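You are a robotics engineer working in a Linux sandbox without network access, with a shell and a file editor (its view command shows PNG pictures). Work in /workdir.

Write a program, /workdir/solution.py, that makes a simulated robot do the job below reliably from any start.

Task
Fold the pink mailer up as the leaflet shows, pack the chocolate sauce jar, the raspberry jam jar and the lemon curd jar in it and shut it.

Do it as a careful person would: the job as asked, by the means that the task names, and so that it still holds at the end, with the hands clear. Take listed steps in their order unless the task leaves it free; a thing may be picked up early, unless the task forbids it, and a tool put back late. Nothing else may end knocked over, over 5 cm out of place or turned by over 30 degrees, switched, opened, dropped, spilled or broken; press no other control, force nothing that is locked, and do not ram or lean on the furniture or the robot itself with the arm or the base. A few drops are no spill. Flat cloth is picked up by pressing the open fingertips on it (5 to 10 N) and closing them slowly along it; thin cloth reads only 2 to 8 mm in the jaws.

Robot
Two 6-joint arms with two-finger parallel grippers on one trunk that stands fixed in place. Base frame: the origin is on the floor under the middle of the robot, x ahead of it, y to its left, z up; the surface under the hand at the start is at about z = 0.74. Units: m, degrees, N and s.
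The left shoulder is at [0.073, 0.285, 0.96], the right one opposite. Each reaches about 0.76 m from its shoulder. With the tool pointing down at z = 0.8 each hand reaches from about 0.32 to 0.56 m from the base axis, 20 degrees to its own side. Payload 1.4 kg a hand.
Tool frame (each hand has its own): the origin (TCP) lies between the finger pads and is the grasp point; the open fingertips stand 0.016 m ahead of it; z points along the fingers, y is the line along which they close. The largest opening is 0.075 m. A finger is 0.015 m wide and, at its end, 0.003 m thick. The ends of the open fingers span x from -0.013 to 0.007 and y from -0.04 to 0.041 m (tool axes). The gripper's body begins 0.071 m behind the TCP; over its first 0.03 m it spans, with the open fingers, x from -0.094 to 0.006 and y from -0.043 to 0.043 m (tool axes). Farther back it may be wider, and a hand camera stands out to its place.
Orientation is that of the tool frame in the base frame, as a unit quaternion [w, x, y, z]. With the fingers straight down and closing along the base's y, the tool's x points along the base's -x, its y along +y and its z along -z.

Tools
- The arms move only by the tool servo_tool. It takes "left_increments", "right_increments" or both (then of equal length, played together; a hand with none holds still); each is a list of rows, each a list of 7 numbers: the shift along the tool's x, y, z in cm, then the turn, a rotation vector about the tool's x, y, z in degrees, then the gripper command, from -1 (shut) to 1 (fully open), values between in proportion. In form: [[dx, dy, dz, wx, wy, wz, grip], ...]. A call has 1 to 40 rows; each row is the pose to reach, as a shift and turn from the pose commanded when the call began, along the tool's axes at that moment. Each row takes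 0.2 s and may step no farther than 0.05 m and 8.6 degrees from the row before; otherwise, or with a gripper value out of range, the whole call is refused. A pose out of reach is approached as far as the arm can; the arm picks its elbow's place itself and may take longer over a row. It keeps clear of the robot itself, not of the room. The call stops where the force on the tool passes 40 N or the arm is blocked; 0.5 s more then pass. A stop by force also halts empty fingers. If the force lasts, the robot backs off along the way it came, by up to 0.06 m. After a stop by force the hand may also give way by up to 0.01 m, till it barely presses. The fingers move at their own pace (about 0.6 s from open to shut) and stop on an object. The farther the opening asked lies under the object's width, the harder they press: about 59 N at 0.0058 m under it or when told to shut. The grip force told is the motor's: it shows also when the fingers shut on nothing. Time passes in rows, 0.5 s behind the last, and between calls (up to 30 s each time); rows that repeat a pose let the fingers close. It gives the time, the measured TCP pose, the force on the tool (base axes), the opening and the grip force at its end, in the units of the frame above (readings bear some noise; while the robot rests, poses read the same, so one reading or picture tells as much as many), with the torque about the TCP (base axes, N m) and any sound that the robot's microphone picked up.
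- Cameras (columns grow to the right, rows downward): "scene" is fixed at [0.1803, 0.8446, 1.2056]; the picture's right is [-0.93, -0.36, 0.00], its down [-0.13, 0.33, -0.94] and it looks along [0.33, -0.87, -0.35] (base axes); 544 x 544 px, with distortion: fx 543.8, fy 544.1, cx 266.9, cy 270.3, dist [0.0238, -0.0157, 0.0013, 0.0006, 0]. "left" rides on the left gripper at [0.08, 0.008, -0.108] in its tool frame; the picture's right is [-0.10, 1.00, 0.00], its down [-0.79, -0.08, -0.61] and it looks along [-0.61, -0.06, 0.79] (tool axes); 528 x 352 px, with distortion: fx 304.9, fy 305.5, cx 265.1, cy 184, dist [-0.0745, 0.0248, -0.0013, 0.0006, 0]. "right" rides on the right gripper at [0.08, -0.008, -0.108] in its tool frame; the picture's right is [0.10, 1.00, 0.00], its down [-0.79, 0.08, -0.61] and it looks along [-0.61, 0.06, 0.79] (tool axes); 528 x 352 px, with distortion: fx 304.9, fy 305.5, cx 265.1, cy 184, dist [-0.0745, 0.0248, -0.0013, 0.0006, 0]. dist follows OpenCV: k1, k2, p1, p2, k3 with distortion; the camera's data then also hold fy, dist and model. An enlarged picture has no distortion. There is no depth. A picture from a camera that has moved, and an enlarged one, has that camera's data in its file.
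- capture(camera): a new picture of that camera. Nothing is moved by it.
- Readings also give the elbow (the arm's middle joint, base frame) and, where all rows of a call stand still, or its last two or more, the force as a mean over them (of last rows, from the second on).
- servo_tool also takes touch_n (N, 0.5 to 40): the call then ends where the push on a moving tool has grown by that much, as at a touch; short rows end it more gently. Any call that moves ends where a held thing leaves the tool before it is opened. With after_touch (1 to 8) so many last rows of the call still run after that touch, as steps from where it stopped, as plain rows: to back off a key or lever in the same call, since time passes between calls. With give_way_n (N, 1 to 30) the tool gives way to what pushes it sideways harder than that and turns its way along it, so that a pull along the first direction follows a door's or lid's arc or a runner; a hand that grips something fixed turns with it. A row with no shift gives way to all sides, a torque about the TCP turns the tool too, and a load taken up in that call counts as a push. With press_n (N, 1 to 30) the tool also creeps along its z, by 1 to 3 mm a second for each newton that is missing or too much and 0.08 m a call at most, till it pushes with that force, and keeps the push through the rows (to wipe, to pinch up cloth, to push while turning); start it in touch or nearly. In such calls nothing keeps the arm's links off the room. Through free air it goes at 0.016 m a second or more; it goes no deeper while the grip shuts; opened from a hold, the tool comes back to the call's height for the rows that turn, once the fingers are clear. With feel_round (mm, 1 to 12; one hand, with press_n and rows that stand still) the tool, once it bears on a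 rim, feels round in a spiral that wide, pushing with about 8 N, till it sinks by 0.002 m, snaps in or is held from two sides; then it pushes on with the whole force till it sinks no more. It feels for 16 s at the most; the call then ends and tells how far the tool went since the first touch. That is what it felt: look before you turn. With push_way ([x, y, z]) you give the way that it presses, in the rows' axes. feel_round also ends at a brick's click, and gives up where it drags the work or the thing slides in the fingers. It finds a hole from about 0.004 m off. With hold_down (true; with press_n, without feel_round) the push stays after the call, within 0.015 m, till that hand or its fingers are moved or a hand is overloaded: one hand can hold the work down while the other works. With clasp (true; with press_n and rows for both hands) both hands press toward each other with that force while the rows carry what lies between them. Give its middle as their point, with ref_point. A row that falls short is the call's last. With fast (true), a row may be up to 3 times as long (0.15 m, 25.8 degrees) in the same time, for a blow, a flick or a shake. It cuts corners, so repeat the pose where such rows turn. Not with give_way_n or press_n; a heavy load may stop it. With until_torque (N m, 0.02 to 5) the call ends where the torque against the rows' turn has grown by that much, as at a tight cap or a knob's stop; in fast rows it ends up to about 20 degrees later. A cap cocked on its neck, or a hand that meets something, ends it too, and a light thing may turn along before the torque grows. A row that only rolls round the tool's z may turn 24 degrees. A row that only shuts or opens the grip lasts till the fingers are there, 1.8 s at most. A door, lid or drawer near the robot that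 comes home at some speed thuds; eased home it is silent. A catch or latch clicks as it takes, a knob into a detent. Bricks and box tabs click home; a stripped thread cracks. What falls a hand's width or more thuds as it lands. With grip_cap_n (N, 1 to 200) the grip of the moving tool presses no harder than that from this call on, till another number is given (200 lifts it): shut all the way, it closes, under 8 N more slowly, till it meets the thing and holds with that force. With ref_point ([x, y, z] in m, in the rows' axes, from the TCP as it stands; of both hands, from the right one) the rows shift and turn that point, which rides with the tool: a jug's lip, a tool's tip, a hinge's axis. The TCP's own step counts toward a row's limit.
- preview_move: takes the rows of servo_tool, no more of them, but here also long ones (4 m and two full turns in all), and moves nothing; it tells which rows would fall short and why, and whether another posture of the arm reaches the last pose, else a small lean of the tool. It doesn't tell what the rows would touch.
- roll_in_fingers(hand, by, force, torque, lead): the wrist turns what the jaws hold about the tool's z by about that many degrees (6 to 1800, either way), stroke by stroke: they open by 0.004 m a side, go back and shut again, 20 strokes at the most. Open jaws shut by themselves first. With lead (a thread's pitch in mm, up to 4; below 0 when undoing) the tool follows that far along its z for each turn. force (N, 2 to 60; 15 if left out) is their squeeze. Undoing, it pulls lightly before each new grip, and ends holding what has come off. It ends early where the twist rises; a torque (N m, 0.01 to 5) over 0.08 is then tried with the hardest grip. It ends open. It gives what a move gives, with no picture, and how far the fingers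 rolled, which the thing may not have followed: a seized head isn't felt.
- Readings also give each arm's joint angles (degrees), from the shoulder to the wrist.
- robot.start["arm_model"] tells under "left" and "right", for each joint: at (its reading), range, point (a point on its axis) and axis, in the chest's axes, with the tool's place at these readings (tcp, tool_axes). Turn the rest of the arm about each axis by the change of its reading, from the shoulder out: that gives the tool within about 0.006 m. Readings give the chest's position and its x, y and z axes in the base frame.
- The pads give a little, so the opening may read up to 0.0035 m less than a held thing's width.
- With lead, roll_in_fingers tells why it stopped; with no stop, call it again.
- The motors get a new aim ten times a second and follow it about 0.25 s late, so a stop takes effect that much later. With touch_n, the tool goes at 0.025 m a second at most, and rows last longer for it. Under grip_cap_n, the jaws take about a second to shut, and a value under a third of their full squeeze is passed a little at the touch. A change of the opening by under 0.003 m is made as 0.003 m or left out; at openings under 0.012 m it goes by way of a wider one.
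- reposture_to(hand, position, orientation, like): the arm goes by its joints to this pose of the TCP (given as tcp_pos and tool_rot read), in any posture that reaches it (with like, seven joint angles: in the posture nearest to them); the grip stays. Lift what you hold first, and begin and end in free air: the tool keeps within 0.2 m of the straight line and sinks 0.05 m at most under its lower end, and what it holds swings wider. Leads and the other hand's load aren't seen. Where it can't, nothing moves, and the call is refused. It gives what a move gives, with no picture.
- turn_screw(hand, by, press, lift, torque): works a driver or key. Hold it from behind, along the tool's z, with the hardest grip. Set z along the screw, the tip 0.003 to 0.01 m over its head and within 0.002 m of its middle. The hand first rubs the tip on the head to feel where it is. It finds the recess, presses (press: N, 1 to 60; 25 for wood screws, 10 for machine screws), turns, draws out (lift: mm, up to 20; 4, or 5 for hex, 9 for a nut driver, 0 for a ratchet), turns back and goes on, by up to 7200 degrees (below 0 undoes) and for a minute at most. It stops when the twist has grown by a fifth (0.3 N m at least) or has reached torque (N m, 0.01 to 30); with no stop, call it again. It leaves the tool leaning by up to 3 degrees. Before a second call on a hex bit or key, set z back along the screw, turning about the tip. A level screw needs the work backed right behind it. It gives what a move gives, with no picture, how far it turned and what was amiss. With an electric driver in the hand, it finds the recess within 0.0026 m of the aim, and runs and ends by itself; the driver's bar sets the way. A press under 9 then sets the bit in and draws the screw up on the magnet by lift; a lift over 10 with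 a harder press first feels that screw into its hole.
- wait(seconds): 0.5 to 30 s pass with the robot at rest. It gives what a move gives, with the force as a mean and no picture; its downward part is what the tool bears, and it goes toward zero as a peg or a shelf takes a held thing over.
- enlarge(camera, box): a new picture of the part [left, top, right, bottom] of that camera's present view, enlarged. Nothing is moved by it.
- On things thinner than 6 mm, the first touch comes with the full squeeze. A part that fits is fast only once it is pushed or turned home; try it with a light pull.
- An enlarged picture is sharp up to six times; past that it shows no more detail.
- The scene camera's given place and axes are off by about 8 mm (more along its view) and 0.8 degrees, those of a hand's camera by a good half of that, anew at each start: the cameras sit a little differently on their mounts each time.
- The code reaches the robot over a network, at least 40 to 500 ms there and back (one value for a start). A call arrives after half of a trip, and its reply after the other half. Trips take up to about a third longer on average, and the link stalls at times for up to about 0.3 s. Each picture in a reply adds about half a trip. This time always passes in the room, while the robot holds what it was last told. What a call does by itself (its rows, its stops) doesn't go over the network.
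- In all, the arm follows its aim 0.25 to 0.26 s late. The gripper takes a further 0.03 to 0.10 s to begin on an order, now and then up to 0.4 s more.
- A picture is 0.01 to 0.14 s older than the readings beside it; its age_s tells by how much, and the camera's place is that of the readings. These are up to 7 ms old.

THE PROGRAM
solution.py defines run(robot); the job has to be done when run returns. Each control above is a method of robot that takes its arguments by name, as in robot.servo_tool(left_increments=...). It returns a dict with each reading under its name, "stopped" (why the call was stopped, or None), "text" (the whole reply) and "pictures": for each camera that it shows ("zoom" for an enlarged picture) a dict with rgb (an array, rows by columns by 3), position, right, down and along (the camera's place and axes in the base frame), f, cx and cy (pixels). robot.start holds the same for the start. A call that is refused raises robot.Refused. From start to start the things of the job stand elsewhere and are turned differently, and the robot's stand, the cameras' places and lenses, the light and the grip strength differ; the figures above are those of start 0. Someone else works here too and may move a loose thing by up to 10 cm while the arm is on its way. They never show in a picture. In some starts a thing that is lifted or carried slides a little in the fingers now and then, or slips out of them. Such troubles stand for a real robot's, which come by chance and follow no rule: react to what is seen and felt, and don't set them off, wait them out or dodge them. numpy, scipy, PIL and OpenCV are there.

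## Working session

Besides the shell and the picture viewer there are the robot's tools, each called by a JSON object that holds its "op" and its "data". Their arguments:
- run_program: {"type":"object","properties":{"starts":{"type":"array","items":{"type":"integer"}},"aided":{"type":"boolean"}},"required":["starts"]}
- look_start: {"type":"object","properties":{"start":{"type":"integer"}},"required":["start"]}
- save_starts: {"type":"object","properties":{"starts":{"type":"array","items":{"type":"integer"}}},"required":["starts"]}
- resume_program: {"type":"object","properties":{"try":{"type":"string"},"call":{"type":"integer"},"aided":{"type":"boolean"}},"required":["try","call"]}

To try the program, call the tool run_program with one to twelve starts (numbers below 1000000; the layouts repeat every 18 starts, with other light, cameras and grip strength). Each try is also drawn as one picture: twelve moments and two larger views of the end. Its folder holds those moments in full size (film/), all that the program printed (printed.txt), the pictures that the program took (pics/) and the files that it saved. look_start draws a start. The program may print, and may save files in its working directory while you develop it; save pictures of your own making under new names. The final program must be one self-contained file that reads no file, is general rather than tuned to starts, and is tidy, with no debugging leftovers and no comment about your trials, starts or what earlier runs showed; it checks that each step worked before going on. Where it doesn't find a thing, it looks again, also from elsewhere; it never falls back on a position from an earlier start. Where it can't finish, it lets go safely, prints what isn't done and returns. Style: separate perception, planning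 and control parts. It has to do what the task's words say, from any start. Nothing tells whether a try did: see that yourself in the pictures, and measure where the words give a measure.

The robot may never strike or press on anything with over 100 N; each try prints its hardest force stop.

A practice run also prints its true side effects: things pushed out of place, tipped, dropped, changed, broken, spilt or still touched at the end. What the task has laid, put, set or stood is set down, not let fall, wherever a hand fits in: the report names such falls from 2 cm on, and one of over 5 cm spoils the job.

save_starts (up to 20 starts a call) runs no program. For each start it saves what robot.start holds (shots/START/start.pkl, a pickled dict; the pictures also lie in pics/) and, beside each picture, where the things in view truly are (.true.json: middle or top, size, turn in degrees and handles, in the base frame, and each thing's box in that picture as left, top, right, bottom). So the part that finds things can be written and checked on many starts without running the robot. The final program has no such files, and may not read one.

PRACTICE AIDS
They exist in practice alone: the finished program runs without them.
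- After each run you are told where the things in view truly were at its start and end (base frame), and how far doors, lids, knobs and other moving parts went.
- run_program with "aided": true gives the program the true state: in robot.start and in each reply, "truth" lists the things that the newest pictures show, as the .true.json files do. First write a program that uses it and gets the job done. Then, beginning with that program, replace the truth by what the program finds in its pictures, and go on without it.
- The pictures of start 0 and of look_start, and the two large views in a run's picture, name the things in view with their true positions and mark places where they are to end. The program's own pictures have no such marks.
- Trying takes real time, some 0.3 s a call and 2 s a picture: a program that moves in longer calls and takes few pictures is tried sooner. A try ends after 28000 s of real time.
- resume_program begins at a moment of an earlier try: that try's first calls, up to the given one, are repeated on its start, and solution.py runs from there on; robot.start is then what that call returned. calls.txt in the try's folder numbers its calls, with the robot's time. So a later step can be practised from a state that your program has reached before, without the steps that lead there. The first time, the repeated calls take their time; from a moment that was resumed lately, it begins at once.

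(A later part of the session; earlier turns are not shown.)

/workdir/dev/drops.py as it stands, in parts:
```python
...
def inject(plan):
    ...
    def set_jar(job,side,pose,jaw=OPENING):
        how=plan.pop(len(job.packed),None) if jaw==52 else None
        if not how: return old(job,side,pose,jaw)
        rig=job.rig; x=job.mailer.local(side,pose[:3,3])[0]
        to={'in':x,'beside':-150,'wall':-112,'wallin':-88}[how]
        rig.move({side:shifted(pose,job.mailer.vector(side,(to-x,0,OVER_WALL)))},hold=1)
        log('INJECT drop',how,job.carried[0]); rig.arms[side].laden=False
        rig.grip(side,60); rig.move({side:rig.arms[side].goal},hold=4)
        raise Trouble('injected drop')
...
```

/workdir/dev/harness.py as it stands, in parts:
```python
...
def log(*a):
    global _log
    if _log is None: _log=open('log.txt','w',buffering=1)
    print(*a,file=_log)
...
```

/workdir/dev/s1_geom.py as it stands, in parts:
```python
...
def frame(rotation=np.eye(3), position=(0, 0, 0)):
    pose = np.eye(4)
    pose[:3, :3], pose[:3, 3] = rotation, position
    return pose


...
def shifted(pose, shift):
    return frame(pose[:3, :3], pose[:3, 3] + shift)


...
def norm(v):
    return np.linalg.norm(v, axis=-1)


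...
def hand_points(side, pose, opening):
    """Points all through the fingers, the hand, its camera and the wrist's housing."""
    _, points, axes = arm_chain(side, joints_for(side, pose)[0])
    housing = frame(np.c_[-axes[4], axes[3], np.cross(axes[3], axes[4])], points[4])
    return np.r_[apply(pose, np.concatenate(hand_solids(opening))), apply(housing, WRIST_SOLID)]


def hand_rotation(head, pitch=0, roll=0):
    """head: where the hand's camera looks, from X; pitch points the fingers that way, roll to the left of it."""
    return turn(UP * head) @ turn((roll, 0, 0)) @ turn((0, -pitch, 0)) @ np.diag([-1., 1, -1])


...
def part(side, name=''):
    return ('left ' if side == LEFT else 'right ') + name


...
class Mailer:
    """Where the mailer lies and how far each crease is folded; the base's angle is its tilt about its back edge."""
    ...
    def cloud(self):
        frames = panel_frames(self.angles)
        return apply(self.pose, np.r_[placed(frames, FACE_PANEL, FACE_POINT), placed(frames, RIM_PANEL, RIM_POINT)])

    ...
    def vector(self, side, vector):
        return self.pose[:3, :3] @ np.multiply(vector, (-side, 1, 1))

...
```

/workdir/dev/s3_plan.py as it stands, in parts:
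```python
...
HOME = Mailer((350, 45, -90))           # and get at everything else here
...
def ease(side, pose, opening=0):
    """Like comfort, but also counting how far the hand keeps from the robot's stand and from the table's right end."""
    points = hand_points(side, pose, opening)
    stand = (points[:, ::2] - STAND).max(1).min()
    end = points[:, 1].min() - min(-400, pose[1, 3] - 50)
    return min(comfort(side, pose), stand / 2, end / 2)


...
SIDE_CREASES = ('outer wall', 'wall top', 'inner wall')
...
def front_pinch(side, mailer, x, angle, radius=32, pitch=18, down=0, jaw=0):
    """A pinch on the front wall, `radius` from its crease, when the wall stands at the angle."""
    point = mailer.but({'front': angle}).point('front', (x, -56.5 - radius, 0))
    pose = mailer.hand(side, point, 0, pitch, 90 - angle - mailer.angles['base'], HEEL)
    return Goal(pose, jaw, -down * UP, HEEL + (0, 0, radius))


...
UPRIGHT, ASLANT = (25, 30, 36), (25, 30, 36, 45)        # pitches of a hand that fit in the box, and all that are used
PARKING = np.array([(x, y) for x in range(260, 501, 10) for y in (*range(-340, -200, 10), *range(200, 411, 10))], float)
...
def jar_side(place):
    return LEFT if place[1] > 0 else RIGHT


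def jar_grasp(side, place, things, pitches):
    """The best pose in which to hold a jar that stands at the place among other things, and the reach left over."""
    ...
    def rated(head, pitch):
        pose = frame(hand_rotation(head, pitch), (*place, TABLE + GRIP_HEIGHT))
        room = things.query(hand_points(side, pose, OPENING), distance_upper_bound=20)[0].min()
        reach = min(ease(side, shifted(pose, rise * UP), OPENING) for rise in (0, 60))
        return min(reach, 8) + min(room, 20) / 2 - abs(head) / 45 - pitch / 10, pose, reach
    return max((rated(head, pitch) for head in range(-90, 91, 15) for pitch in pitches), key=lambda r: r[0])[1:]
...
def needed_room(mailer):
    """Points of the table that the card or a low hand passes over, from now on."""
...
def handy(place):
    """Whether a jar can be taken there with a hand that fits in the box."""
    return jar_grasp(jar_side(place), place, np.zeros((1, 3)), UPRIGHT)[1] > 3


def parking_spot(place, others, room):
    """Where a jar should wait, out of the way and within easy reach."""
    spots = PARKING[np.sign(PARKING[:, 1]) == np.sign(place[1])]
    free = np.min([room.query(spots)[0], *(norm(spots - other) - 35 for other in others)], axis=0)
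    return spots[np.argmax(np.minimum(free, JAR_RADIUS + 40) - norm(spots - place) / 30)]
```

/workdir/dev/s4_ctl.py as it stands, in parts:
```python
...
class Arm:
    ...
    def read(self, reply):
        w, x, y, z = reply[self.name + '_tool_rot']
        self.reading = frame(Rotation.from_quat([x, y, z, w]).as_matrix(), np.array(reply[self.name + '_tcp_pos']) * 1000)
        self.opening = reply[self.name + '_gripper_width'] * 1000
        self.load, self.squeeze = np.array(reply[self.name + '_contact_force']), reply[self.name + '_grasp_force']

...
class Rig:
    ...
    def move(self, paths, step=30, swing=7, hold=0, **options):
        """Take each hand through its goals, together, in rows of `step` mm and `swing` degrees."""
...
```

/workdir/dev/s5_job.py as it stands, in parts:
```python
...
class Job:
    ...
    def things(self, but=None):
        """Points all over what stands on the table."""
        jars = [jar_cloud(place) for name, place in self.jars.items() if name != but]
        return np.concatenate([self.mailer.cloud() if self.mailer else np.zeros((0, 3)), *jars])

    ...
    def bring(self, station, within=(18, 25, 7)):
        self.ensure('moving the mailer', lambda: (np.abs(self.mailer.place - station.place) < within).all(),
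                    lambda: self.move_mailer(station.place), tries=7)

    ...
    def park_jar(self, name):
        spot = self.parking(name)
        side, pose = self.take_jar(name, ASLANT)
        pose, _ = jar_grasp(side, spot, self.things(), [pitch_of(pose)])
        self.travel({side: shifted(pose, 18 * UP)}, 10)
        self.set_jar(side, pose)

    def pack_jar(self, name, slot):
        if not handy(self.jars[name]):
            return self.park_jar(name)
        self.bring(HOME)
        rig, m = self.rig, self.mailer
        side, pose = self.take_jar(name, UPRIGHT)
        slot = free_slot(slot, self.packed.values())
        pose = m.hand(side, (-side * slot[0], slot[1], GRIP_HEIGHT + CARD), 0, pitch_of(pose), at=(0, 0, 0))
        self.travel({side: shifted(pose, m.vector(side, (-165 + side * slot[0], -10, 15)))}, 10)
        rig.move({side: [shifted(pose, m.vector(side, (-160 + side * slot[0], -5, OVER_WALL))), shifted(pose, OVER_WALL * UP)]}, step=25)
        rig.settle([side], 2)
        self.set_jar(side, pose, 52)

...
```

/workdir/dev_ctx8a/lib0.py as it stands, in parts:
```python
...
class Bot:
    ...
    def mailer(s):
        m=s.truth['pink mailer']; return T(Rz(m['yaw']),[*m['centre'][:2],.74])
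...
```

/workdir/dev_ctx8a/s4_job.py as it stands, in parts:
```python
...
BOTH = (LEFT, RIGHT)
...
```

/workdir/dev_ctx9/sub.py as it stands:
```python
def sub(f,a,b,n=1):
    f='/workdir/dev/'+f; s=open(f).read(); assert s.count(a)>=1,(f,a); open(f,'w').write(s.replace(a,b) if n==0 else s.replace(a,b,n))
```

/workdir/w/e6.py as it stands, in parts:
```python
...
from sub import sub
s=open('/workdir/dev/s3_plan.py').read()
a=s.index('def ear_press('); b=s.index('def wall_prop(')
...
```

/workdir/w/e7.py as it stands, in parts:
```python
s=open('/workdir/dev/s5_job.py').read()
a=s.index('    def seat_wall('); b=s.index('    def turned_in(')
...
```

{"op": "run_program", "data": {"starts": [277,280,283,287], "aided": true}}

```text
start 277: the program ran to its end; ended at 1497 s after 971 calls; force stops 0; side effects: gift jam was dropped, not set down; raspberry jam jar was let fall 8 cm into its place; picture: runs/095_start277/film.png
truly, at the start (base frame, m): pink mailer middle [0.354, -0.07, 0.741], turned -98.0 degrees; chocolate sauce jar middle [0.476, -0.276, 0.759], turned 74.0 degrees; pink mailer inside top [0.358, -0.07, 0.743], turned -98.0 degrees; raspberry jam jar middle [0.366, 0.314, 0.759], turned -156.0 degrees; lemon curd jar middle [0.587, -0.261, 0.759], turned -57.0 degrees; pink mailer right wall top middle [0.33, -0.238, 0.741], turned to 0.0 degrees (shut 90.0, open 0.0); pink mailer right outer wall middle [0.335, -0.203, 0.741], turned to -0.0 degrees (shut 90.0, open 0.0); pink mailer left front ear middle [0.286, 0.066, 0.741], turned to -0.0 degrees (shut 90.0, open 0.0); pink mailer right inner wall middle [0.326, -0.272, 0.741], turned to 0.0 degrees (shut 90.0, open 0.0); pink mailer left outer wall middle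 [0.373, 0.064, 0.741], turned to -0.0 degrees (shut 90.0, open 0.0); pink mailer left wall top middle [0.378, 0.099, 0.741], turned to 0.0 degrees (shut 90.0, open 0.0); pink mailer left inner wall middle [0.383, 0.133, 0.741], turned to 0.0 degrees (shut 90.0, open 0.0); pink mailer right front ear middle [0.251, -0.181, 0.741], turned to -0.0 degrees (shut 90.0, open 0.0); pink mailer right back ear middle [0.423, -0.205, 0.741], turned to 0.0 degrees (shut 90.0, open 0.0); pink mailer left back ear middle [0.458, 0.042, 0.741], turned to 0.0 degrees (shut 90.0, open 0.0); pink mailer front wall middle [0.268, -0.057, 0.741], turned to 0.0 degrees (shut 90.0, open 0.0)
truly, at the end (base frame, m): pink mailer left wall top middle [0.359, 0.143, 0.805], turned to 90.2 degrees (shut 90.0, open 0.0); pink mailer left outer wall middle [0.359, 0.146, 0.773], turned to 89.6 degrees (shut 90.0, open 0.0); pink mailer left lid wing middle [0.359, 0.132, 0.779], turned to 96.1 degrees (shut 90.0, open 0.0); pink mailer left inner wall middle [0.359, 0.139, 0.774], turned to 89.2 degrees (shut 90.0, open 0.0); pink mailer right wall top middle [0.346, -0.057, 0.805], turned to 88.1 degrees (shut 90.0, open 0.0); pink mailer lid middle [0.353, 0.043, 0.802], turned to 91.2 degrees (shut 90.0, open 0.0); pink mailer right outer wall middle [0.346, -0.06, 0.773], turned to 89.6 degrees (shut 90.0, open 0.0); pink mailer right inner wall middle [0.346, -0.053, 0.774], turned to 91.3 degrees (shut 90.0, open 0.0); pink mailer right lid wing middle [0.348, -0.046, 0.779], turned to 97.7 degrees (shut 90.0, open 0.0); pink mailer front wall middle [0.296, 0.047, 0.773], turned to 89.2 degrees (shut 90.0, open 0.0); pink mailer tuck flap middle [0.299, 0.046, 0.772], turned to 88.4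 degrees (shut 90.0, open 0.0); pink mailer back wall middle [0.408, 0.039, 0.773], turned to 91.2 degrees (shut 90.0, open 0.0); mailer leaflet middle [0.666, 0.261, 0.873], turned -85.0 degrees
truly, parts that move: pink mailer right wall top turns from 90 (shut) to 0 (open) degrees: 0 at the start, -0.7 to 89.7 on the way, 88.1 at the end; pink mailer right outer wall turns from 90 (shut) to 0 (open) degrees: -0 at the start, -0.1 to 90.5 on the way, 89.6 at the end; pink mailer left front ear turns from 90 (shut) to 0 (open) degrees: -0 at the start, -9.9 to 171.9 on the way, 89.5 at the end; pink mailer right inner wall turns from 90 (shut) to 0 (open) degrees: 0 at the start, -0.6 to 110.2 on the way, 91.3 at the end; pink mailer left outer wall turns from 90 (shut) to 0 (open) degrees: -0 at the start, -0.3 to 90.5 on the way, 89.6 at the end; pink mailer left wall top turns from 90 (shut) to 0 (open) degrees: 0 at the start, -1.8 to 98.7 on the way, 90.2 at the end; pink mailer left inner wall turns from 90 (shut) to 0 (open) degrees: 0 at the start, -1.5 to 109.1 on the way, 89.2 at the end; pink mailer right front ear turns from 90 (shut) to 0 (open) degrees: -0 at the start, -9.9 to 172 on the way, 89.5 at the end
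making room: the lemon curd jar is not in the fingers
lifting the front wall: the front wall would not lift
packing the jars: injected drop
packing the jars: injected drop
shutting the lid: the mailer seems to have been moved

start 280: the program ran to its end; ended at 1441 s after 704 calls; force stops 0; side effects: gift jam was dropped, not set down; raspberry jam jar was let fall 10 cm into its place; picture: runs/095_start280/film.png
truly, at the start (base frame, m): pink mailer middle [0.257, -0.124, 0.741], turned -98.0 degrees; chocolate sauce jar middle [0.477, -0.53, 0.759], turned -128.0 degrees; pink mailer inside top [0.261, -0.124, 0.743], turned -98.0 degrees; raspberry jam jar middle [0.398, 0.117, 0.759], turned 70.0 degrees; lemon curd jar middle [0.627, -0.243, 0.759], turned 54.0 degrees; pink mailer left outer wall middle [0.277, 0.01, 0.741], turned to -0.0 degrees (shut 90.0, open 0.0); pink mailer left wall top middle [0.282, 0.044, 0.741], turned to 0.0 degrees (shut 90.0, open 0.0); pink mailer left back ear middle [0.361, -0.013, 0.741], turned to 0.0 degrees (shut 90.0, open 0.0); pink mailer left front ear middle [0.189, 0.012, 0.741], turned to -0.0 degrees (shut 90.0, open 0.0); pink mailer left inner wall middle [0.287, 0.078, 0.741], turned to 0.0 degrees (shut 90.0, open 0.0); pink mailer right inner wall middle [0.227, -0.326, 0.741], turned to 0.0 degrees (shut 90.0, open 0.0); pink mailer right wall top middle [0.232, -0.292, 0.741], turned to 0.0 degrees (shut 90.0, open 0.0); pink mailer right back ear middle [0.324, -0.26, 0.741], turned to 0.0 degrees (shut 90.0, open 0.0); pink mailer back wall middle [0.344, -0.137, 0.741], turned to -0.0 degrees (shut 90.0, open 0.0); pink mailer right outer wall middle [0.237, -0.257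, 0.741], turned to -0.0 degrees (shut 90.0, open 0.0); pink mailer front wall middle [0.17, -0.111, 0.741], turned to 0.0 degrees (shut 90.0, open 0.0)
truly, at the end (base frame, m): pink mailer middle [0.401, -0.089, 0.783], turned -72.0 degrees; chocolate sauce jar middle [0.477, -0.53, 0.759], turned -128.0 degrees; raspberry jam jar middle [0.385, 0.049, 0.759], turned -109.0 degrees; pink mailer right front ear middle [0.434, -0.184, 0.827], turned to 89.5 degrees (shut 90.0, open 0.0); pink mailer right wall top middle [0.477, -0.17, 0.825], turned to 90.2 degrees (shut 90.0, open 0.0); pink mailer front wall middle [0.387, -0.094, 0.846], turned to 89.9 degrees (shut 90.0, open 0.0); pink mailer right outer wall middle [0.456, -0.18, 0.804], turned to 89.6 degrees (shut 90.0, open 0.0); pink mailer right inner wall middle [0.454, -0.173, 0.804], turned to 89.2 degrees (shut 90.0, open 0.0); pink mailer right back ear middle [0.474, -0.171, 0.78], turned to 89.5 degrees (shut 90.0, open 0.0); pink mailer left wall top middle [0.414, 0.021, 0.825], turned to 88.8 degrees (shut 90.0, open 0.0); pink mailer left lid wing middle [0.493, 0.063, 0.805], turned to -1.5 degrees (shut 90.0, open 0.0); pink mailer left outer wall middle [0.391, 0.016, 0.804], turned to 89.6 degrees (shut 90.0, open 0.0); pink mailer right lid wing middle [0.566, -0.156, 0.805], turned to 0.1 degrees (shut 90.0, open 0.0); pink mailer back wall middle [0.459, -0.07, 0.762], turned to 89.8 degrees (shut 90.0, open 0.0); pink mailer lid middle [0.529, -0.047, 0.805], turned to -17.5 degrees (shut 90.0, open 0.0); mailer leaflet middle [0.644, 0.252, 0.873], turned -90.0 degrees
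truly, parts that move: pink mailer left outer wall turns from 90 (shut) to 0 (open) degrees: -0 at the start, -1.3 to 90.5 on the way, 89.6 at the end; pink mailer left wall top turns from 90 (shut) to 0 (open) degrees: 0 at the start, -1.9 to 98.2 on the way, 88.8 at the end; pink mailer left back ear turns from 90 (shut) to 0 (open) degrees: 0 at the start, -20.8 to 172 on the way, 89.5 at the end; pink mailer left front ear turns from 90 (shut) to 0 (open) degrees: -0 at the start, -9.4 to 171.5 on the way, 89.5 at the end; pink mailer left inner wall turns from 90 (shut) to 0 (open) degrees: 0 at the start, -1.7 to 110.6 on the way, 90.5 at the end; pink mailer right inner wall turns from 90 (shut) to 0 (open) degrees: 0 at the start, -0.4 to 110.5 on the way, 89.2 at the end; pink mailer right wall top turns from 90 (shut) to 0 (open) degrees: 0 at the start, -0.3 to 98.3 on the way, 90.2 at the end; pink mailer right back ear turns from 90 (shut) to 0 (open) degrees: 0 at the start, -20.8 to 172 on the way, 89.5 at the end
packing the jars: injected drop
packing the jars: the raspberry jam jar is not in the fingers

start 283: the program ran to its end; ended at 1352 s after 880 calls; force stops 0; side effects: none; picture: runs/095_start283/film.png
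truly, at the start (base frame, m): pink mailer middle [0.464, -0.063, 0.741], turned -101.0 degrees; chocolate sauce jar middle [0.37, -0.36, 0.759], turned 166.0 degrees; pink mailer inside top [0.468, -0.064, 0.743], turned -101.0 degrees; raspberry jam jar middle [0.45, 0.22, 0.759], turned 158.0 degrees; lemon curd jar middle [0.547, -0.295, 0.759], turned 166.0 degrees; pink mailer left front ear middle [0.401, 0.076, 0.741], turned to -0.0 degrees (shut 90.0, open 0.0); pink mailer front wall middle [0.377, -0.047, 0.741], turned to 0.0 degrees (shut 90.0, open 0.0); pink mailer right front ear middle [0.356, -0.17, 0.741], turned to -0.0 degrees (shut 90.0, open 0.0); pink mailer left outer wall middle [0.488, 0.07, 0.741], turned to -0.0 degrees (shut 90.0, open 0.0); pink mailer right inner wall middle [0.426, -0.263, 0.741], turned to 0.0 degrees (shut 90.0, open 0.0); pink mailer right wall top middle [0.433, -0.23, 0.741], turned to 0.0 degrees (shut 90.0, open 0.0); pink mailer left wall top middle [0.495, 0.104, 0.741], turned to 0.0 degrees (shut 90.0, open 0.0); pink mailer right outer wall middle [0.439, -0.196, 0.741], turned to -0.0 degrees (shut 90.0, open 0.0); pink mailer left inner wall middle [0.501, 0.138, 0.741], turned to 0.0 degrees (shut 90.0, open 0.0); pink mailer right back ear middle [0.526, -0.201, 0.741], turned to 0.0 degrees (shut 90.0, open 0.0); pink mailer left back ear middle [0.572, 0.044, 0.741], turned to 0.0 degrees (shut 90.0, open 0.0)
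truly, at the end (base frame, m): pink mailer left wall top middle [0.372, 0.151, 0.805], turned to 90.0 degrees (shut 90.0, open 0.0); pink mailer left outer wall middle [0.372, 0.155, 0.773], turned to 89.6 degrees (shut 90.0, open 0.0); pink mailer left lid wing middle [0.373, 0.141, 0.779], turned to 94.5 degrees (shut 90.0, open 0.0); pink mailer left inner wall middle [0.372, 0.147, 0.774], turned to 89.4 degrees (shut 90.0, open 0.0); pink mailer right wall top middle [0.376, -0.049, 0.805], turned to 89.7 degrees (shut 90.0, open 0.0); pink mailer lid middle [0.374, 0.051, 0.802], turned to 91.2 degrees (shut 90.0, open 0.0); pink mailer right outer wall middle [0.376, -0.052, 0.773], turned to 89.6 degrees (shut 90.0, open 0.0); pink mailer right inner wall middle [0.375, -0.045, 0.774], turned to 89.7 degrees (shut 90.0, open 0.0); pink mailer right lid wing middle [0.376, -0.039, 0.779], turned to 94.4 degrees (shut 90.0, open 0.0); pink mailer front wall middle [0.317, 0.05, 0.773], turned to 89.2 degrees (shut 90.0, open 0.0); pink mailer tuck flap middle [0.32, 0.05, 0.772], turned to 88.4 degrees (shut 90.0, open 0.0); pink mailer back wall middle [0.429, 0.052, 0.773], turned to 91.2 degrees (shut 90.0, open 0.0); mailer leaflet middle [0.744, 0.285, 0.873], turned -86.0 degrees
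truly, parts that move: pink mailer left front ear turns from 90 (shut) to 0 (open) degrees: -0 at the start, -9 to 171.4 on the way, 89.5 at the end; pink mailer front wall turns from 90 (shut) to 0 (open) degrees: 0 at the start, 0 to 142.3 on the way, 89.2 at the end; pink mailer right front ear turns from 90 (shut) to 0 (open) degrees: -0 at the start, -9 to 171.9 on the way, 89.5 at the end; pink mailer left outer wall turns from 90 (shut) to 0 (open) degrees: -0 at the start, -0.9 to 90.4 on the way, 89.6 at the end; pink mailer right inner wall turns from 90 (shut) to 0 (open) degrees: 0 at the start, -0.7 to 110.5 on the way, 89.7 at the end; pink mailer right wall top turns from 90 (shut) to 0 (open) degrees: 0 at the start, -0.9 to 99 on the way, 89.7 at the end; pink mailer left wall top turns from 90 (shut) to 0 (open) degrees: 0 at the start, -1.8 to 98.5 on the way, 90 at the end; pink mailer right outer wall turns from 90 (shut) to 0 (open) degrees: -0 at the start, -0 to 90.5 on the way, 89.6 at the end
packing the jars: injected drop

start 287: the program ran to its end; ended at 1460 s after 921 calls; force stops 0; side effects: gift sauce was dropped, not set down; gift jam was dropped, not set down; chocolate sauce jar was let fall 9 cm into its place; raspberry jam jar was let fall 9 cm into its place; picture: runs/095_start287/film.png
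truly, at the start (base frame, m): pink mailer middle [0.293, -0.003, 0.741], turned -59.0 degrees; chocolate sauce jar middle [0.574, -0.261, 0.759], turned -173.0 degrees; pink mailer inside top [0.296, -0.001, 0.743], turned -59.0 degrees; raspberry jam jar middle [0.471, 0.467, 0.759], turned -145.0 degrees; lemon curd jar middle [0.489, -0.231, 0.759], turned -58.0 degrees; pink mailer left lid wing middle [0.383, 0.186, 0.741], turned to 0.0 degrees (shut 90.0, open 0.0); pink mailer left back ear middle [0.303, 0.149, 0.741], turned to 0.0 degrees (shut 90.0, open 0.0); pink mailer lid middle [0.442, 0.087, 0.741], turned to -0.0 degrees (shut 90.0, open 0.0); pink mailer back wall middle [0.369, 0.043, 0.741], turned to -0.0 degrees (shut 90.0, open 0.0); pink mailer left outer wall middle [0.223, 0.113, 0.741], turned to -0.0 degrees (shut 90.0, open 0.0); pink mailer left wall top middle [0.205, 0.143, 0.741], turned to 0.0 degrees (shut 90.0, open 0.0); pink mailer left inner wall middle [0.188, 0.172, 0.741], turned to 0.0 degrees (shut 90.0, open 0.0); pink mailer tuck flap middle [0.513, 0.13, 0.741], turned to -0.0 degrees (shut 90.0, open 0.0); pink mailer left front ear middle [0.154, 0.06, 0.741], turned to -0.0 degrees (shut 90.0, open 0.0); pink mailer right lid wing middle [0.502, -0.012, 0.741], turned to 0.0 degrees (shut 90.0, open 0.0); pink mailer right back ear middle [0.432, -0.065, 0.741], turned to 0.0 degrees (shut 90.0, open 0.0)
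truly, at the end (base frame, m): pink mailer left wall top middle [0.357, 0.152, 0.804], turned to 90.5 degrees (shut 90.0, open 0.0); pink mailer left outer wall middle [0.357, 0.156, 0.773], turned to 89.6 degrees (shut 90.0, open 0.0); pink mailer left lid wing middle [0.358, 0.142, 0.779], turned to 95.6 degrees (shut 90.0, open 0.0); pink mailer left inner wall middle [0.357, 0.148, 0.773], turned to 88.8 degrees (shut 90.0, open 0.0); pink mailer right wall top middle [0.353, -0.048, 0.805], turned to 90.4 degrees (shut 90.0, open 0.0); pink mailer lid middle [0.355, 0.052, 0.802], turned to 91.2 degrees (shut 90.0, open 0.0); pink mailer right outer wall middle [0.353, -0.052, 0.773], turned to 89.6 degrees (shut 90.0, open 0.0); pink mailer right inner wall middle [0.353, -0.044, 0.773], turned to 89.0 degrees (shut 90.0, open 0.0); pink mailer right lid wing middle [0.354, -0.038, 0.779], turned to 95.5 degrees (shut 90.0, open 0.0); pink mailer front wall middle [0.298, 0.053, 0.773], turned to 89.2 degrees (shut 90.0, open 0.0); pink mailer tuck flap middle [0.301, 0.053, 0.772], turned to 88.4 degrees (shut 90.0, open 0.0); pink mailer back wall middle [0.411, 0.051, 0.773], turned to 91.2 degrees (shut 90.0, open 0.0); mailer leaflet middle [0.678, 0.431, 0.873], turned -93.0 degrees
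truly, parts that move: pink mailer left lid wing turns from 90 (shut) to 0 (open) degrees: 0 at the start, 0 to 172 on the way, 95.6 at the end; pink mailer left back ear turns from 90 (shut) to 0 (open) degrees: 0 at the start, -17.3 to 172 on the way, 89.5 at the end; pink mailer lid turns from 90 (shut) to 0 (open) degrees: -0 at the start, -41.9 to 91.2 on the way, 91.2 at the end; pink mailer back wall turns from 90 (shut) to 0 (open) degrees: -0 at the start, -0.4 to 144.8 on the way, 91.2 at the end; pink mailer left outer wall turns from 90 (shut) to 0 (open) degrees: -0 at the start, -0.2 to 90.4 on the way, 89.6 at the end; pink mailer left wall top turns from 90 (shut) to 0 (open) degrees: 0 at the start, -1.7 to 99.3 on the way, 90.5 at the end; pink mailer left inner wall turns from 90 (shut) to 0 (open) degrees: 0 at the start, -1.5 to 104.5 on the way, 88.8 at the end; pink mailer tuck flap turns from 90 (shut) to 0 (open) degrees: -0 at the start, -0 to 123.6 on the way, 88.4 at the end
packing the jars: injected drop
packing the jars: injected drop
```

```bash
cd /workdir; for k in 277 280 283 287; do echo "=== $k"; grep -E "TROUBLE|STOP|FAILED|INJECT" runs/095_start$k/log.txt | cut -c1-150; done; echo; grep -A40 "packing the jars 13" runs/095_start280/log.txt | cut -c1-250
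```

```text
=== 277
TROUBLE the lemon curd jar is not in the fingers
#188 STOP stopped in row 5 (right hand): the held thing left the tool; the commanded pose is now the measured one
TROUBLE the front wall would not lift
INJECT drop in raspberry jam jar
TROUBLE injected drop
INJECT drop beside lemon curd jar
TROUBLE injected drop
TROUBLE the mailer seems to have been moved
=== 280
#151 STOP stopped in row 9 (right hand): the held thing left the tool; the commanded pose is now the measured one
INJECT drop beside raspberry jam jar
TROUBLE injected drop
TROUBLE the raspberry jam jar is not in the fingers
FAILED Unfinished('the mailer was not found')
=== 283
INJECT drop wall lemon curd jar
TROUBLE injected drop
=== 287
INJECT drop wallin raspberry jam jar
TROUBLE injected drop
INJECT drop in chocolate sauce jar
TROUBLE injected drop

-- packing the jars 13
   close look 0.54 [-1. -3.]
#603 took raspberry jam jar l [-298  -93   24] miss [0 1 0] w42.6/25 F [-1  0  0] (361 34 -89) lid:-19
INJECT drop beside raspberry jam jar
#609  > heard: thud
TROUBLE injected drop
   survey 0.75 0.99
   jar raspberry jam jar 0.00 None
   jar raspberry jam jar 0.66 [366. 188.]
   jar chocolate sauce jar 0.50 [ 478. -519.]
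   jar lemon curd jar 0.69 [ 623. -230.]
== CK 634 packing the jars t=1278.3 (361 34 -89) lid:-19
   error [-2.8  1.1 -0.1] lfe+9 lbe+13 rfe+6 rbe+13
   jars choc [ 478. -519.] lemo [ 623. -230.] rasp [366. 188.] | true rasp [370.3 184.6] t0 choc [ 477.4 -520.8] t0 lemo [ 622.9 -231.5] t0
-- packing the jars 12
   close look 0.44 [ 1. -1.]
#640 took raspberry jam jar l [-153    9   22] miss [1 2 2] w0.0/43 F [ 0 -1 -2] (364 22 -89) lid:-19
TROUBLE the raspberry jam jar is not in the fingers
   survey 0.78 0.99
   jar raspberry jam jar 0.65 [435. 193.]
   jar chocolate sauce jar 0.52 [ 480. -522.]
   jar lemon curd jar 0.69 [ 625. -232.]
== CK 664 packing the jars t=1331.1 (364 22 -89) lid:-19
   error [-2.9  0.7  0.7] lfe+9 lbe+14 rfe+7 rbe+15
   jars choc [ 480. -522.] lemo [ 625. -232.] rasp [435. 193.] | true rasp [442.2 187.7] t0 choc [ 477.4 -520.8] t0 lemo [ 622.9 -231.5] t0
-- packing the jars 11
   close look 0.44 [ 3. -2.]
#669 took raspberry jam jar l [-168   77   25] miss [ 1  2 -1] w42.6/27 F [ 0  0 -1] (377 22 -90 tilt43) lid:-19
#676 lowered l [-46  11  37] miss [-2  0  0] w42.6/26 F [0 0 0] (390 -79 -71 tilt49) lid:-18
#677 lowered l [-44  12  35] miss [-4 -1 -4] w42.6/27 F [-1 -2  2] (391 -80 -71 tilt49) lid:-17
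#678 lowered l [-40  14  34] miss [ -8  -3 -10] w42.6/27 F [-1 -2  5] (394 -81 -71 tilt48) lid:-17
   survey 0.14 0.85
   survey 0.15 0.92
   survey 0.21 0.87
FAILED Unfinished('the mailer was not found')
```

```bash
cd /workdir && sed -n 5,24p runs/095_start277/log.txt | cut -c1-230; echo ...; grep -A26 "lifting the front wall 5" runs/095_start277/log.txt | cut -c1-150 | grep -v -E "survey|glance|error"
```

```text
   jar chocolate sauce jar 0.55 [ 477. -277.]
   jar lemon curd jar 0.67 [ 591. -261.]
== CK 51 calibrated t=76.5 (356 -71 -98) 
   error [-0.  0.  0.] 
   jars rasp [365. 315.] choc [ 477. -277.] lemo [ 591. -261.] | true rasp [370.1 313.3] t0 choc [ 477.6 -277.2] t0 lemo [ 588.7 -262.6] t0
-- making room 6
   close look 0.28 [ 1. -1.]
#56 took raspberry jam jar l [-383  -47   25] miss [ 0  0 -1] w42.4/29 F [1 1 0] (356 -71 -98) 
#61 lowered l [-384 -152   35] miss [ 1 -1 -1] w42.4/29 F [ 0  0 -1] (356 -71 -98) 
#62 lowered l [-383 -152   30] miss [ 1 -1 -2] w42.4/29 F [ 0  0 -1] (356 -71 -98) 
#63 lowered l [-384 -152   28] miss [ 1  0 -7] w42.4/29 F [-1 -1  8] (356 -71 -98) 
   jar raspberry jam jar 0.69 [261. 330.]
   jar chocolate sauce jar 0.56 [ 478. -277.]
   jar lemon curd jar 0.68 [ 593. -262.]
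== CK 73 making room t=108.4 (356 -71 -98) 
   error [-0.  0.  0.] 
   jars choc [ 478. -277.] lemo [ 593. -262.] rasp [261. 330.] | true rasp [263.2 329.7] t0 choc [ 477.6 -277.2] t0 lemo [ 588.7 -262.6] t0
-- making room 5
   close look 0.36 [-2. -1.]
#79 took chocolate sauce jar r [-188  149   22] miss [1 1 2] w42.4/30 F [ 0 -1  1] (356 -71 -98) 
...
-- lifting the front wall 5
-- moving the mailer 6
== CK 169 moving the mailer t=234.8 (355 -29 -121) 
#179 closed r [ 32 -52   6] miss [-3  1 -2] w68.0/10 F [ 0 -4 22] (353 -28 -121) 
#180 rolled r [ 30 -56   8] miss [-2 -1  5] w46.0/0 F [-1  0  8] (355 -30 -121) front:13
#183 closed r [ 30 -59   6] miss [-1  4 -2] w60.0/12 F [-1 -4 21] (353 -28 -121) front:13
#184 rolled r [ 28 -61  19] miss [ 1  6 -9] w46.8/9 F [ 1  2 14] (353 -28 -121) front:73
#187 closed r [ 27 -61   6] miss [ 2  1 -2] w51.2/10 F [ 0 -5 22] (350 -28 -120) front:32
#188 STOP stopped in row 5 (right hand): the held thing left the tool; the commanded pose is now the measured one
#189 rolled r [ 27 -57   7] miss [2 4 1] w42.2/0 F [ 0 -2 13] (352 -27 -120) front:97
#192 closed r [ 26 -64   4] miss [ 3  0 -1] w42.0/0 F [ 0 -6 24] (347 -24 -120) front:48
#195 closed r [ 26 -65   5] miss [ 2  1 -1] w41.8/0 F [ 0 -5 24] (346 -23 -120) front:48
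#198 closed r [ 26 -67   5] miss [ 2  4 -1] w42.6/2 F [-1 -6 24] (344 -22 -120) front:48
TROUBLE the front wall would not lift
== CK 213 lifting the front wall t=343.2 (345 -23 -120) front:48
-- folding the front wall 5
#218 pinched front wall r [ 31 -64  40] miss [-3 -5 -8] w2.6/51 F [-1  1  0] (355 -26 -120) front:65
#219  > right hand OOR: row 2 (row 2: the arm would meet the robot's body; short by 0.004 m and 2.0 degrees)
#221 overbent r [ 35 -24  32] miss [-6 -9 -7] w2.6/51 F [ 0  1 10] (354 -22 -120) front:133
#222 overbent r [ 35 -19  28] miss [ -6  -9 -10] w3.2/52 F [ 0 -1 10] (355 -23 -119) lfe:-9 rfe:-9 front:142
```

```bash
cd /workdir && grep -B8 -A14 "not in the fingers" runs/095_start277/log.txt | cut -c1-230; grep -B3 -A3 "mailer seems" runs/095_start277/log.txt | cut -c1-200; grep -h "glance" runs/09[345]*/log.txt | awk '{print $2,$3}' | sort -n | head -12 | tr '\n' ';'; echo; grep -h "glance" runs/09[345]*/log.txt | awk '{print $3,$2}' | sort -n | head -8 | tr '\n' ';'
```

```text
   jar chocolate sauce jar 0.55 [ 443. -339.]
   jar lemon curd jar 0.68 [ 591. -261.]
== CK 97 making room t=138.6 (356 -71 -98) 
   error [-0.  0.  0.] 
   jars lemo [ 591. -261.] rasp [261. 331.] choc [ 443. -339.] | true rasp [263.2 329.7] t0 choc [ 443.4 -340. ] t0 lemo [ 588.7 -262.6] t0
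-- making room 4
   close look 0.52 [-1.  0.]
#102 took lemon curd jar r [-155  259   24] miss [0 0 0] w0.0/15 F [ 0  0 -1] (356 -71 -98) 
TROUBLE the lemon curd jar is not in the fingers
   jar raspberry jam jar 0.69 [260. 331.]
   jar chocolate sauce jar 0.52 [ 443. -339.]
   jar lemon curd jar 0.68 [ 514. -312.]
== CK 114 making room t=160.7 (356 -71 -98) 
   error [-0.  0.  0.] 
   jars lemo [ 514. -312.] rasp [260. 331.] choc [ 443. -339.] | true rasp [263.2 329.7] t0 choc [ 443.4 -340. ] t0 lemo [ 511.5 -312.3] t0
-- making room 3
   close look 0.53 [-1. -1.]
#120 took lemon curd jar r [-216  189   21] miss [0 2 3] w42.4/30 F [ 1 -3  0] (356 -71 -98) 
#125 lowered r [-280  -56   35] miss [-1 -1 -1] w42.4/30 F [0 0 0] (356 -71 -98) 
#126 lowered r [-280  -57   29] miss [-1  0 -1] w42.4/30 F [ 0  0 -1] (356 -71 -98) 
#127 lowered r [-280  -56   21] miss [ 0 -1  0] w42.4/30 F [1 0 0] (356 -71 -98) 
   jar raspberry jam jar 0.69 [261. 331.]
   jar chocolate sauce jar 0.56 [ 443. -339.]
   error [-2.1 -0.7 -0.1] lfe+8 liw+5 rfe+11 rbe+6
-- shutting the lid 5
   glance 0.72 0.67 197 [1.  3.2 0.2]
TROUBLE the mailer seems to have been moved
   survey 0.82 0.98
== CK 924 shutting the lid t=1421.2 (353 42 -90) rW:98 lW:96 lid:-17 tuck:49
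   error [-2.4 -0.8 -0.1] lfe+7 liw+4 rfe+11 rbe+6
0.58 0.97;0.60 0.97;0.61 0.97;0.61 0.97;0.61 0.97;0.62 0.97;0.62 0.97;0.62 0.97;0.62 0.97;0.62 0.98;0.63 0.97;0.63 0.97;
0.67 0.72;0.83 0.67;0.86 0.72;0.86 0.81;0.87 0.73;0.88 0.69;0.88 0.70;0.88 0.72;
```

```bash
cd /workdir && cat > w/near.py <<'E'
import sys; sys.path.insert(0,'/workdir/dev')
from harness import *
m=HOME.but({part(s,n):90 for s in BOTH for n in SIDE_CREASES+('front ear','back ear')}|dict(front=90,back=90,lid=-20))
tree=cKDTree(m.cloud())
def grasp(side,place,pitches):
    def rated(head,pitch):
        pose=frame(hand_rotation(head,pitch),(*place,TABLE+GRIP_HEIGHT))
        room=min(tree.query(hand_points(side,shifted(pose,r*UP),OPENING),distance_upper_bound=20)[0].min() for r in (0,60,120))
        reach=min(ease(side,shifted(pose,rise*UP),OPENING) for rise in (0,60))
        return min(reach,8)+min(room,20)/2-abs(head)/45-pitch/10,head,pitch,min(room,20),reach
    return max(rated(h,p) for h in range(-90,91,15) for p in pitches)[1:]
print('cloud x',m.cloud()[:,0].min(),m.cloud()[:,0].max(),'y',m.cloud()[:,1].min(),m.cloud()[:,1].max())
flat=cKDTree(m.cloud()[:,:2])
for y in (320,280,250,220,190,175,-85,-100,-130,-160,-200):
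    print('%4d'%y,*['| d%3d h%3d r%2d e%2d'%(flat.query((x,y))[0],(g:=grasp(jar_side((x,y)),(x,y),ASLANT))[0],g[2],g[3]) for x in (280,330,380,430,480,530)])
E
python3 w/near.py
```

```text
cloud x 292.4 462.52289947674456 y -99.99999999999994 190.0
 320 | d171 h 60 r20 e15 | d160 h  0 r20 e12 | d137 h  0 r20 e37 | d130 h  0 r20 e49 | d137 h  0 r20 e54 | d161 h  0 r20 e38
 280 | d131 h 60 r20 e15 | d129 h  0 r20 e12 | d 99 h  0 r20 e37 | d 90 h  0 r20 e49 | d100 h  0 r20 e54 | d131 h  0 r20 e38
 250 | d102 h 60 r20 e15 | d100 h  0 r20 e12 | d 74 h-45 r20 e41 | d 60 h-75 r20 e44 | d 75 h 15 r20 e52 | d113 h  0 r20 e37
 220 | d 72 h-60 r20 e15 | d 70 h-75 r20 e35 | d 52 h-15 r19 e19 | d 30 h-75 r14 e44 | d 54 h 15 r12 e49 | d100 h-15 r20 e36
 190 | d 43 h-60 r20 e15 | d 40 h-90 r20 e35 | d 38 h  0 r 0 e37 | d  0 h  0 r 1 e54 | d 44 h 15 r 3 e47 | d 93 h-30 r20 e33
 175 | d 29 h-60 r20 e12 | d 25 h  0 r 4 e12 | d 25 h  0 r 1 e37 | d  2 h  0 r 1 e56 | d 43 h  0 r 1 e47 | d 85 h-45 r20 e30
 -85 | d 29 h 60 r20 e12 | d 25 h  0 r 4 e12 | d 25 h  0 r 1 e37 | d  2 h  0 r 1 e49 | d 43 h  0 r 1 e35 | d 85 h 45 r20 e21
-100 | d 43 h 60 r20 e15 | d 40 h 90 r20 e38 | d 38 h  0 r 0 e37 | d  0 h  0 r 1 e51 | d 44 h-15 r 3 e34 | d 93 h 30 r20 e25
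-130 | d 72 h 60 r20 e15 | d 70 h 75 r20 e41 | d 52 h 15 r19 e28 | d 30 h 75 r14 e49 | d 54 h-15 r12 e39 | d100 h 15 r20 e28
-160 | d102 h 60 r20 e15 | d100 h  0 r20 e12 | d 74 h 45 r20 e45 | d 60 h 75 r20 e38 | d 75 h-15 r20 e43 | d113 h  0 r20 e30
-200 | d141 h 60 r20 e15 | d136 h  0 r20 e12 | d108 h  0 r20 e37 | d100 h  0 r20 e54 | d109 h  0 r20 e50 | d138 h  0 r20 e34
```

```bash
cd /workdir && python3 - <<'E'
import sys; sys.path.insert(0,'dev')
from sub import sub
sub('s3_plan.py',"""        room = things.query(hand_points(side, pose, OPENING), distance_upper_bound=20)[0].min()
        reach = min(ease(side, shifted(pose, rise * UP), OPENING) for rise in (0, 60))
""","""        descent = hand_points(side, pose, OPENING) + np.multiply.outer((0, 60, 120), [UP])
        room = things.query(descent, distance_upper_bound=20)[0].min()
        reach = min(ease(side, shifted(pose, rise * UP), OPENING) for rise in (0, 60))
""")
sub('s3_plan.py','''def parking_spot(''','''def crowds(place, mailer):
    """Whether a jar stands too near the mailer for a hand to get at it."""
    return norm(mailer.cloud()[:, :2] - place).min() < 75


def parking_spot(''')
sub('s5_job.py',"""        if not handy(self.jars[name]):
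            return self.park_jar(name)
        self.bring(HOME)
""","""        place = self.jars[name]
        if crowds(place, self.mailer.at(HOME.place)):
            self.bring(Mailer(HOME.place + (0, 70 * jar_side(place), 0)))
            return self.park_jar(name)
        if not handy(place):
            return self.park_jar(name)
        self.bring(HOME)
""")
E
python3 - <<'E'
import sys; sys.path.insert(0,'/workdir/dev')
from harness import *
import glob,json
m=HOME.but({part(s,n):90 for s in BOTH for n in SIDE_CREASES+('front ear','back ear')}|dict(front=90,back=90,lid=-20))
# can a parking spot be crowded?
room=needed_room(m)
free=room.query(PARKING)[0]
print('crowded parking spots', [(tuple(p),int(f)) for p,f in zip(PARKING,free) if crowds(p,m) and f>30])
for p,o in (((366,188),[(478,-519),(623,-230)]),((435,193),[(478,-519),(449,380)]),((380,-100),[(448,-340),(274,-332)]),((430,-110),[(448,-340)])):
    side=jar_side(p); mm=m.at(HOME.place+(0,70*side,0))
    pose,reach=jar_grasp(side,np.array(p,float),mm.cloud(),ASLANT)
    t=cKDTree(mm.cloud()); 
    print(p,'park',parking_spot(np.array(p,float),np.array(o,float),needed_room(mm)),'reach',reach,'room',min(t.query(hand_points(side,shifted(pose,r*UP),75))[0].min() for r in(0,30,60,90,120,160)),
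      [round(min(ease(s,front_pinch(s,q,-55,88).pose,40) for q in (m,mm))) for s in BOTH])
E
python3 dev/dry.py 0 1 2 3 4 5 6 7 8 9 10 11 12 13 14 15 16 17 2>&1 | cut -c1-150 | grep -v "^   pack" | head -30
```

```text
crowded parking spots []
(366, 188) park [260. 330.] reach 30.451551679347432 room 23.28582991576676 [43, 43]
(435, 193) park [260. 330.] reach 56.209683384729736 room 19.6038194681335 [43, 43]
(380, -100) park [ 370. -340.] reach 37.45155167934743 room 20.80912368140457 [35, 43]
(430, -110) park [ 260. -320.] reach 53.41500672204529 room 20.962767040022488 [35, 43]
0 450,380* 418,-403 380,-340*      jar  0 cf 11 gd  65 leaf  72 y  440 | jar  0 cf 10 gd  28 leaf 215 y -390 gap (213, 'finger', 'finger') rows 252
1 444,390 440,-340* 270,-330*      jar 53 cf 11 gd  35 leaf  67 y  377 | jar  0 cf  7 gd  26 leaf 130 y -400 gap (213, 'finger', 'finger') rows 354
2 470,410* 450,-340* 270,-330*     jar  0 cf 11 gd  63 leaf  73 y  478 | jar  0 cf 11 gd  24 leaf 114 y -400 gap (213, 'finger', 'finger') rows 425
3 566,319 420,-330* 668,-158       jar 46 cf 11 gd  63 leaf  62 y  349 | jar  0 cf 11 gd  29 leaf 212 y -390 gap (213, 'finger', 'finger') rows 169
4 450,380* 440,-340* 639,-221      jar  0 cf 11 gd  21 leaf  66 y  440 | jar  0 cf 11 gd  20 leaf 197 y -400 gap (213, 'finger', 'finger') rows 318
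5 260,330* 270,-330* 363,-368      jar  0 cf 11 gd  19 leaf  62 y  480 | jar  0 cf 11 gd  21 leaf 169 y -397 gap (213, 'finger', 'finger') rows 361
6 450,380* 478,-391 460,-320*      jar  0 cf 11 gd  23 leaf  68 y  440 | jar  0 cf 11 gd  25 leaf 199 y -389 gap (207, 'hand', 'hand') rows 332
7 260,330* 440,-340* 260,-340*     jar  0 cf 11 gd  27 leaf  66 y  480 | jar  0 cf 11 gd  24 leaf 194 y -406 gap (212, 'hand', 'hand') rows 339
8 532,355 420,-330* 270,-330*      jar 65 cf 11 gd  52 leaf  63 y  389 | jar  0 cf  8 gd  30 leaf 110 y -390 gap (213, 'finger', 'finger') rows 266
9 450,380* 420,-330* 270,-330*     jar  0 cf 11 gd  63 leaf  61 y  440 | jar  0 cf 11 gd  26 leaf 179 y -397 gap (213, 'finger', 'finger') rows 325
10 260,330* 477,-530 627,-243      jar  0 cf 11 gd  39 leaf  67 y  480 | jar209 cf 11 gd  17 leaf 210 y -368 gap (213, 'finger', 'finger') rows 263
11 450,380* 420,-330* 270,-330*    jar  0 cf 11 gd  33 leaf  56 y  440 | jar  0 cf 11 gd  17 leaf 137 y -397 gap (213, 'finger', 'finger') rows 329
12 450,380* 270,-340* 480,-340*    jar  0 cf 11 gd  25 leaf  71 y  440 | jar  0 cf 11 gd  25 leaf 175 y -406 gap (213, 'finger', 'finger') rows 420
13 450,380* 370,-360 270,-330*     jar  0 cf 11 gd  63 leaf  41 y  440 | jar  0 cf 11 gd  15 leaf 163 y -397 gap (213, 'finger', 'finger') rows 259
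14 500,390* 583,-331 440,-340*     jar  0 cf 11 gd  63 leaf  27 y  450 | jar  0 cf 11 gd  22 leaf 146 y -400 gap (211, 'hand', 'hand') rows 239
15 450,380* 450,-340* 496,-522     jar  0 cf 11 gd  24 leaf  60 y  440 | jar  0 cf 11 gd  27 leaf 183 y -400 gap (207, 'hand', 'hand') rows 316
16 450,380* 397,-354 260,-340*     jar  0 cf 11 gd  33 leaf  30 y  440 | jar  0 cf 11 gd  25 leaf 200 y -406 gap (202, 'hand', 'hand') rows 354
17 471,467 440,-340* 270,-330*     jar145 cf 11 gd  17 leaf  64 y  349 | jar  0 cf 11 gd  28 leaf 179 y -400 gap (212, 'hand', 'hand') rows 346
```

```bash
cd /workdir && sed -i "s/^PLANS=.*/PLANS={10:{0:'beside'},3:{1:'beside'},12:{0:'wall',2:'beside'},4:{0:'wing',1:'wing'}}/" dev/drops.py && python3 - <<'E'
s=open('/workdir/dev/drops.py').read()
s=s.replace("to={'in':x,'beside':-150,'wall':-112,'wallin':-88}[how]","to={'in':x,'beside':-150,'wall':-112,'wallin':-88,'wing':-165}[how]")
s=s.replace("(to-x,0,OVER_WALL)","(to-x,0,OVER_WALL)")
s=s.replace("        log('INJECT","        if how=='wing': rig.move({side:shifted(pose,job.mailer.vector(side,(-185-x,45,30)))},hold=1)\n        log('INJECT")
open('/workdir/dev/drops.py','w').write(s)
E
cp dev/drops.py solution.py; python3 -c "
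import sys; sys.path.insert(0,'/workdir'); import solution"; python3 -c "print([(n,n%18) for n in (298,291,300,292)])"
```

```text
[(298, 10), (291, 3), (300, 12), (292, 4)]
```

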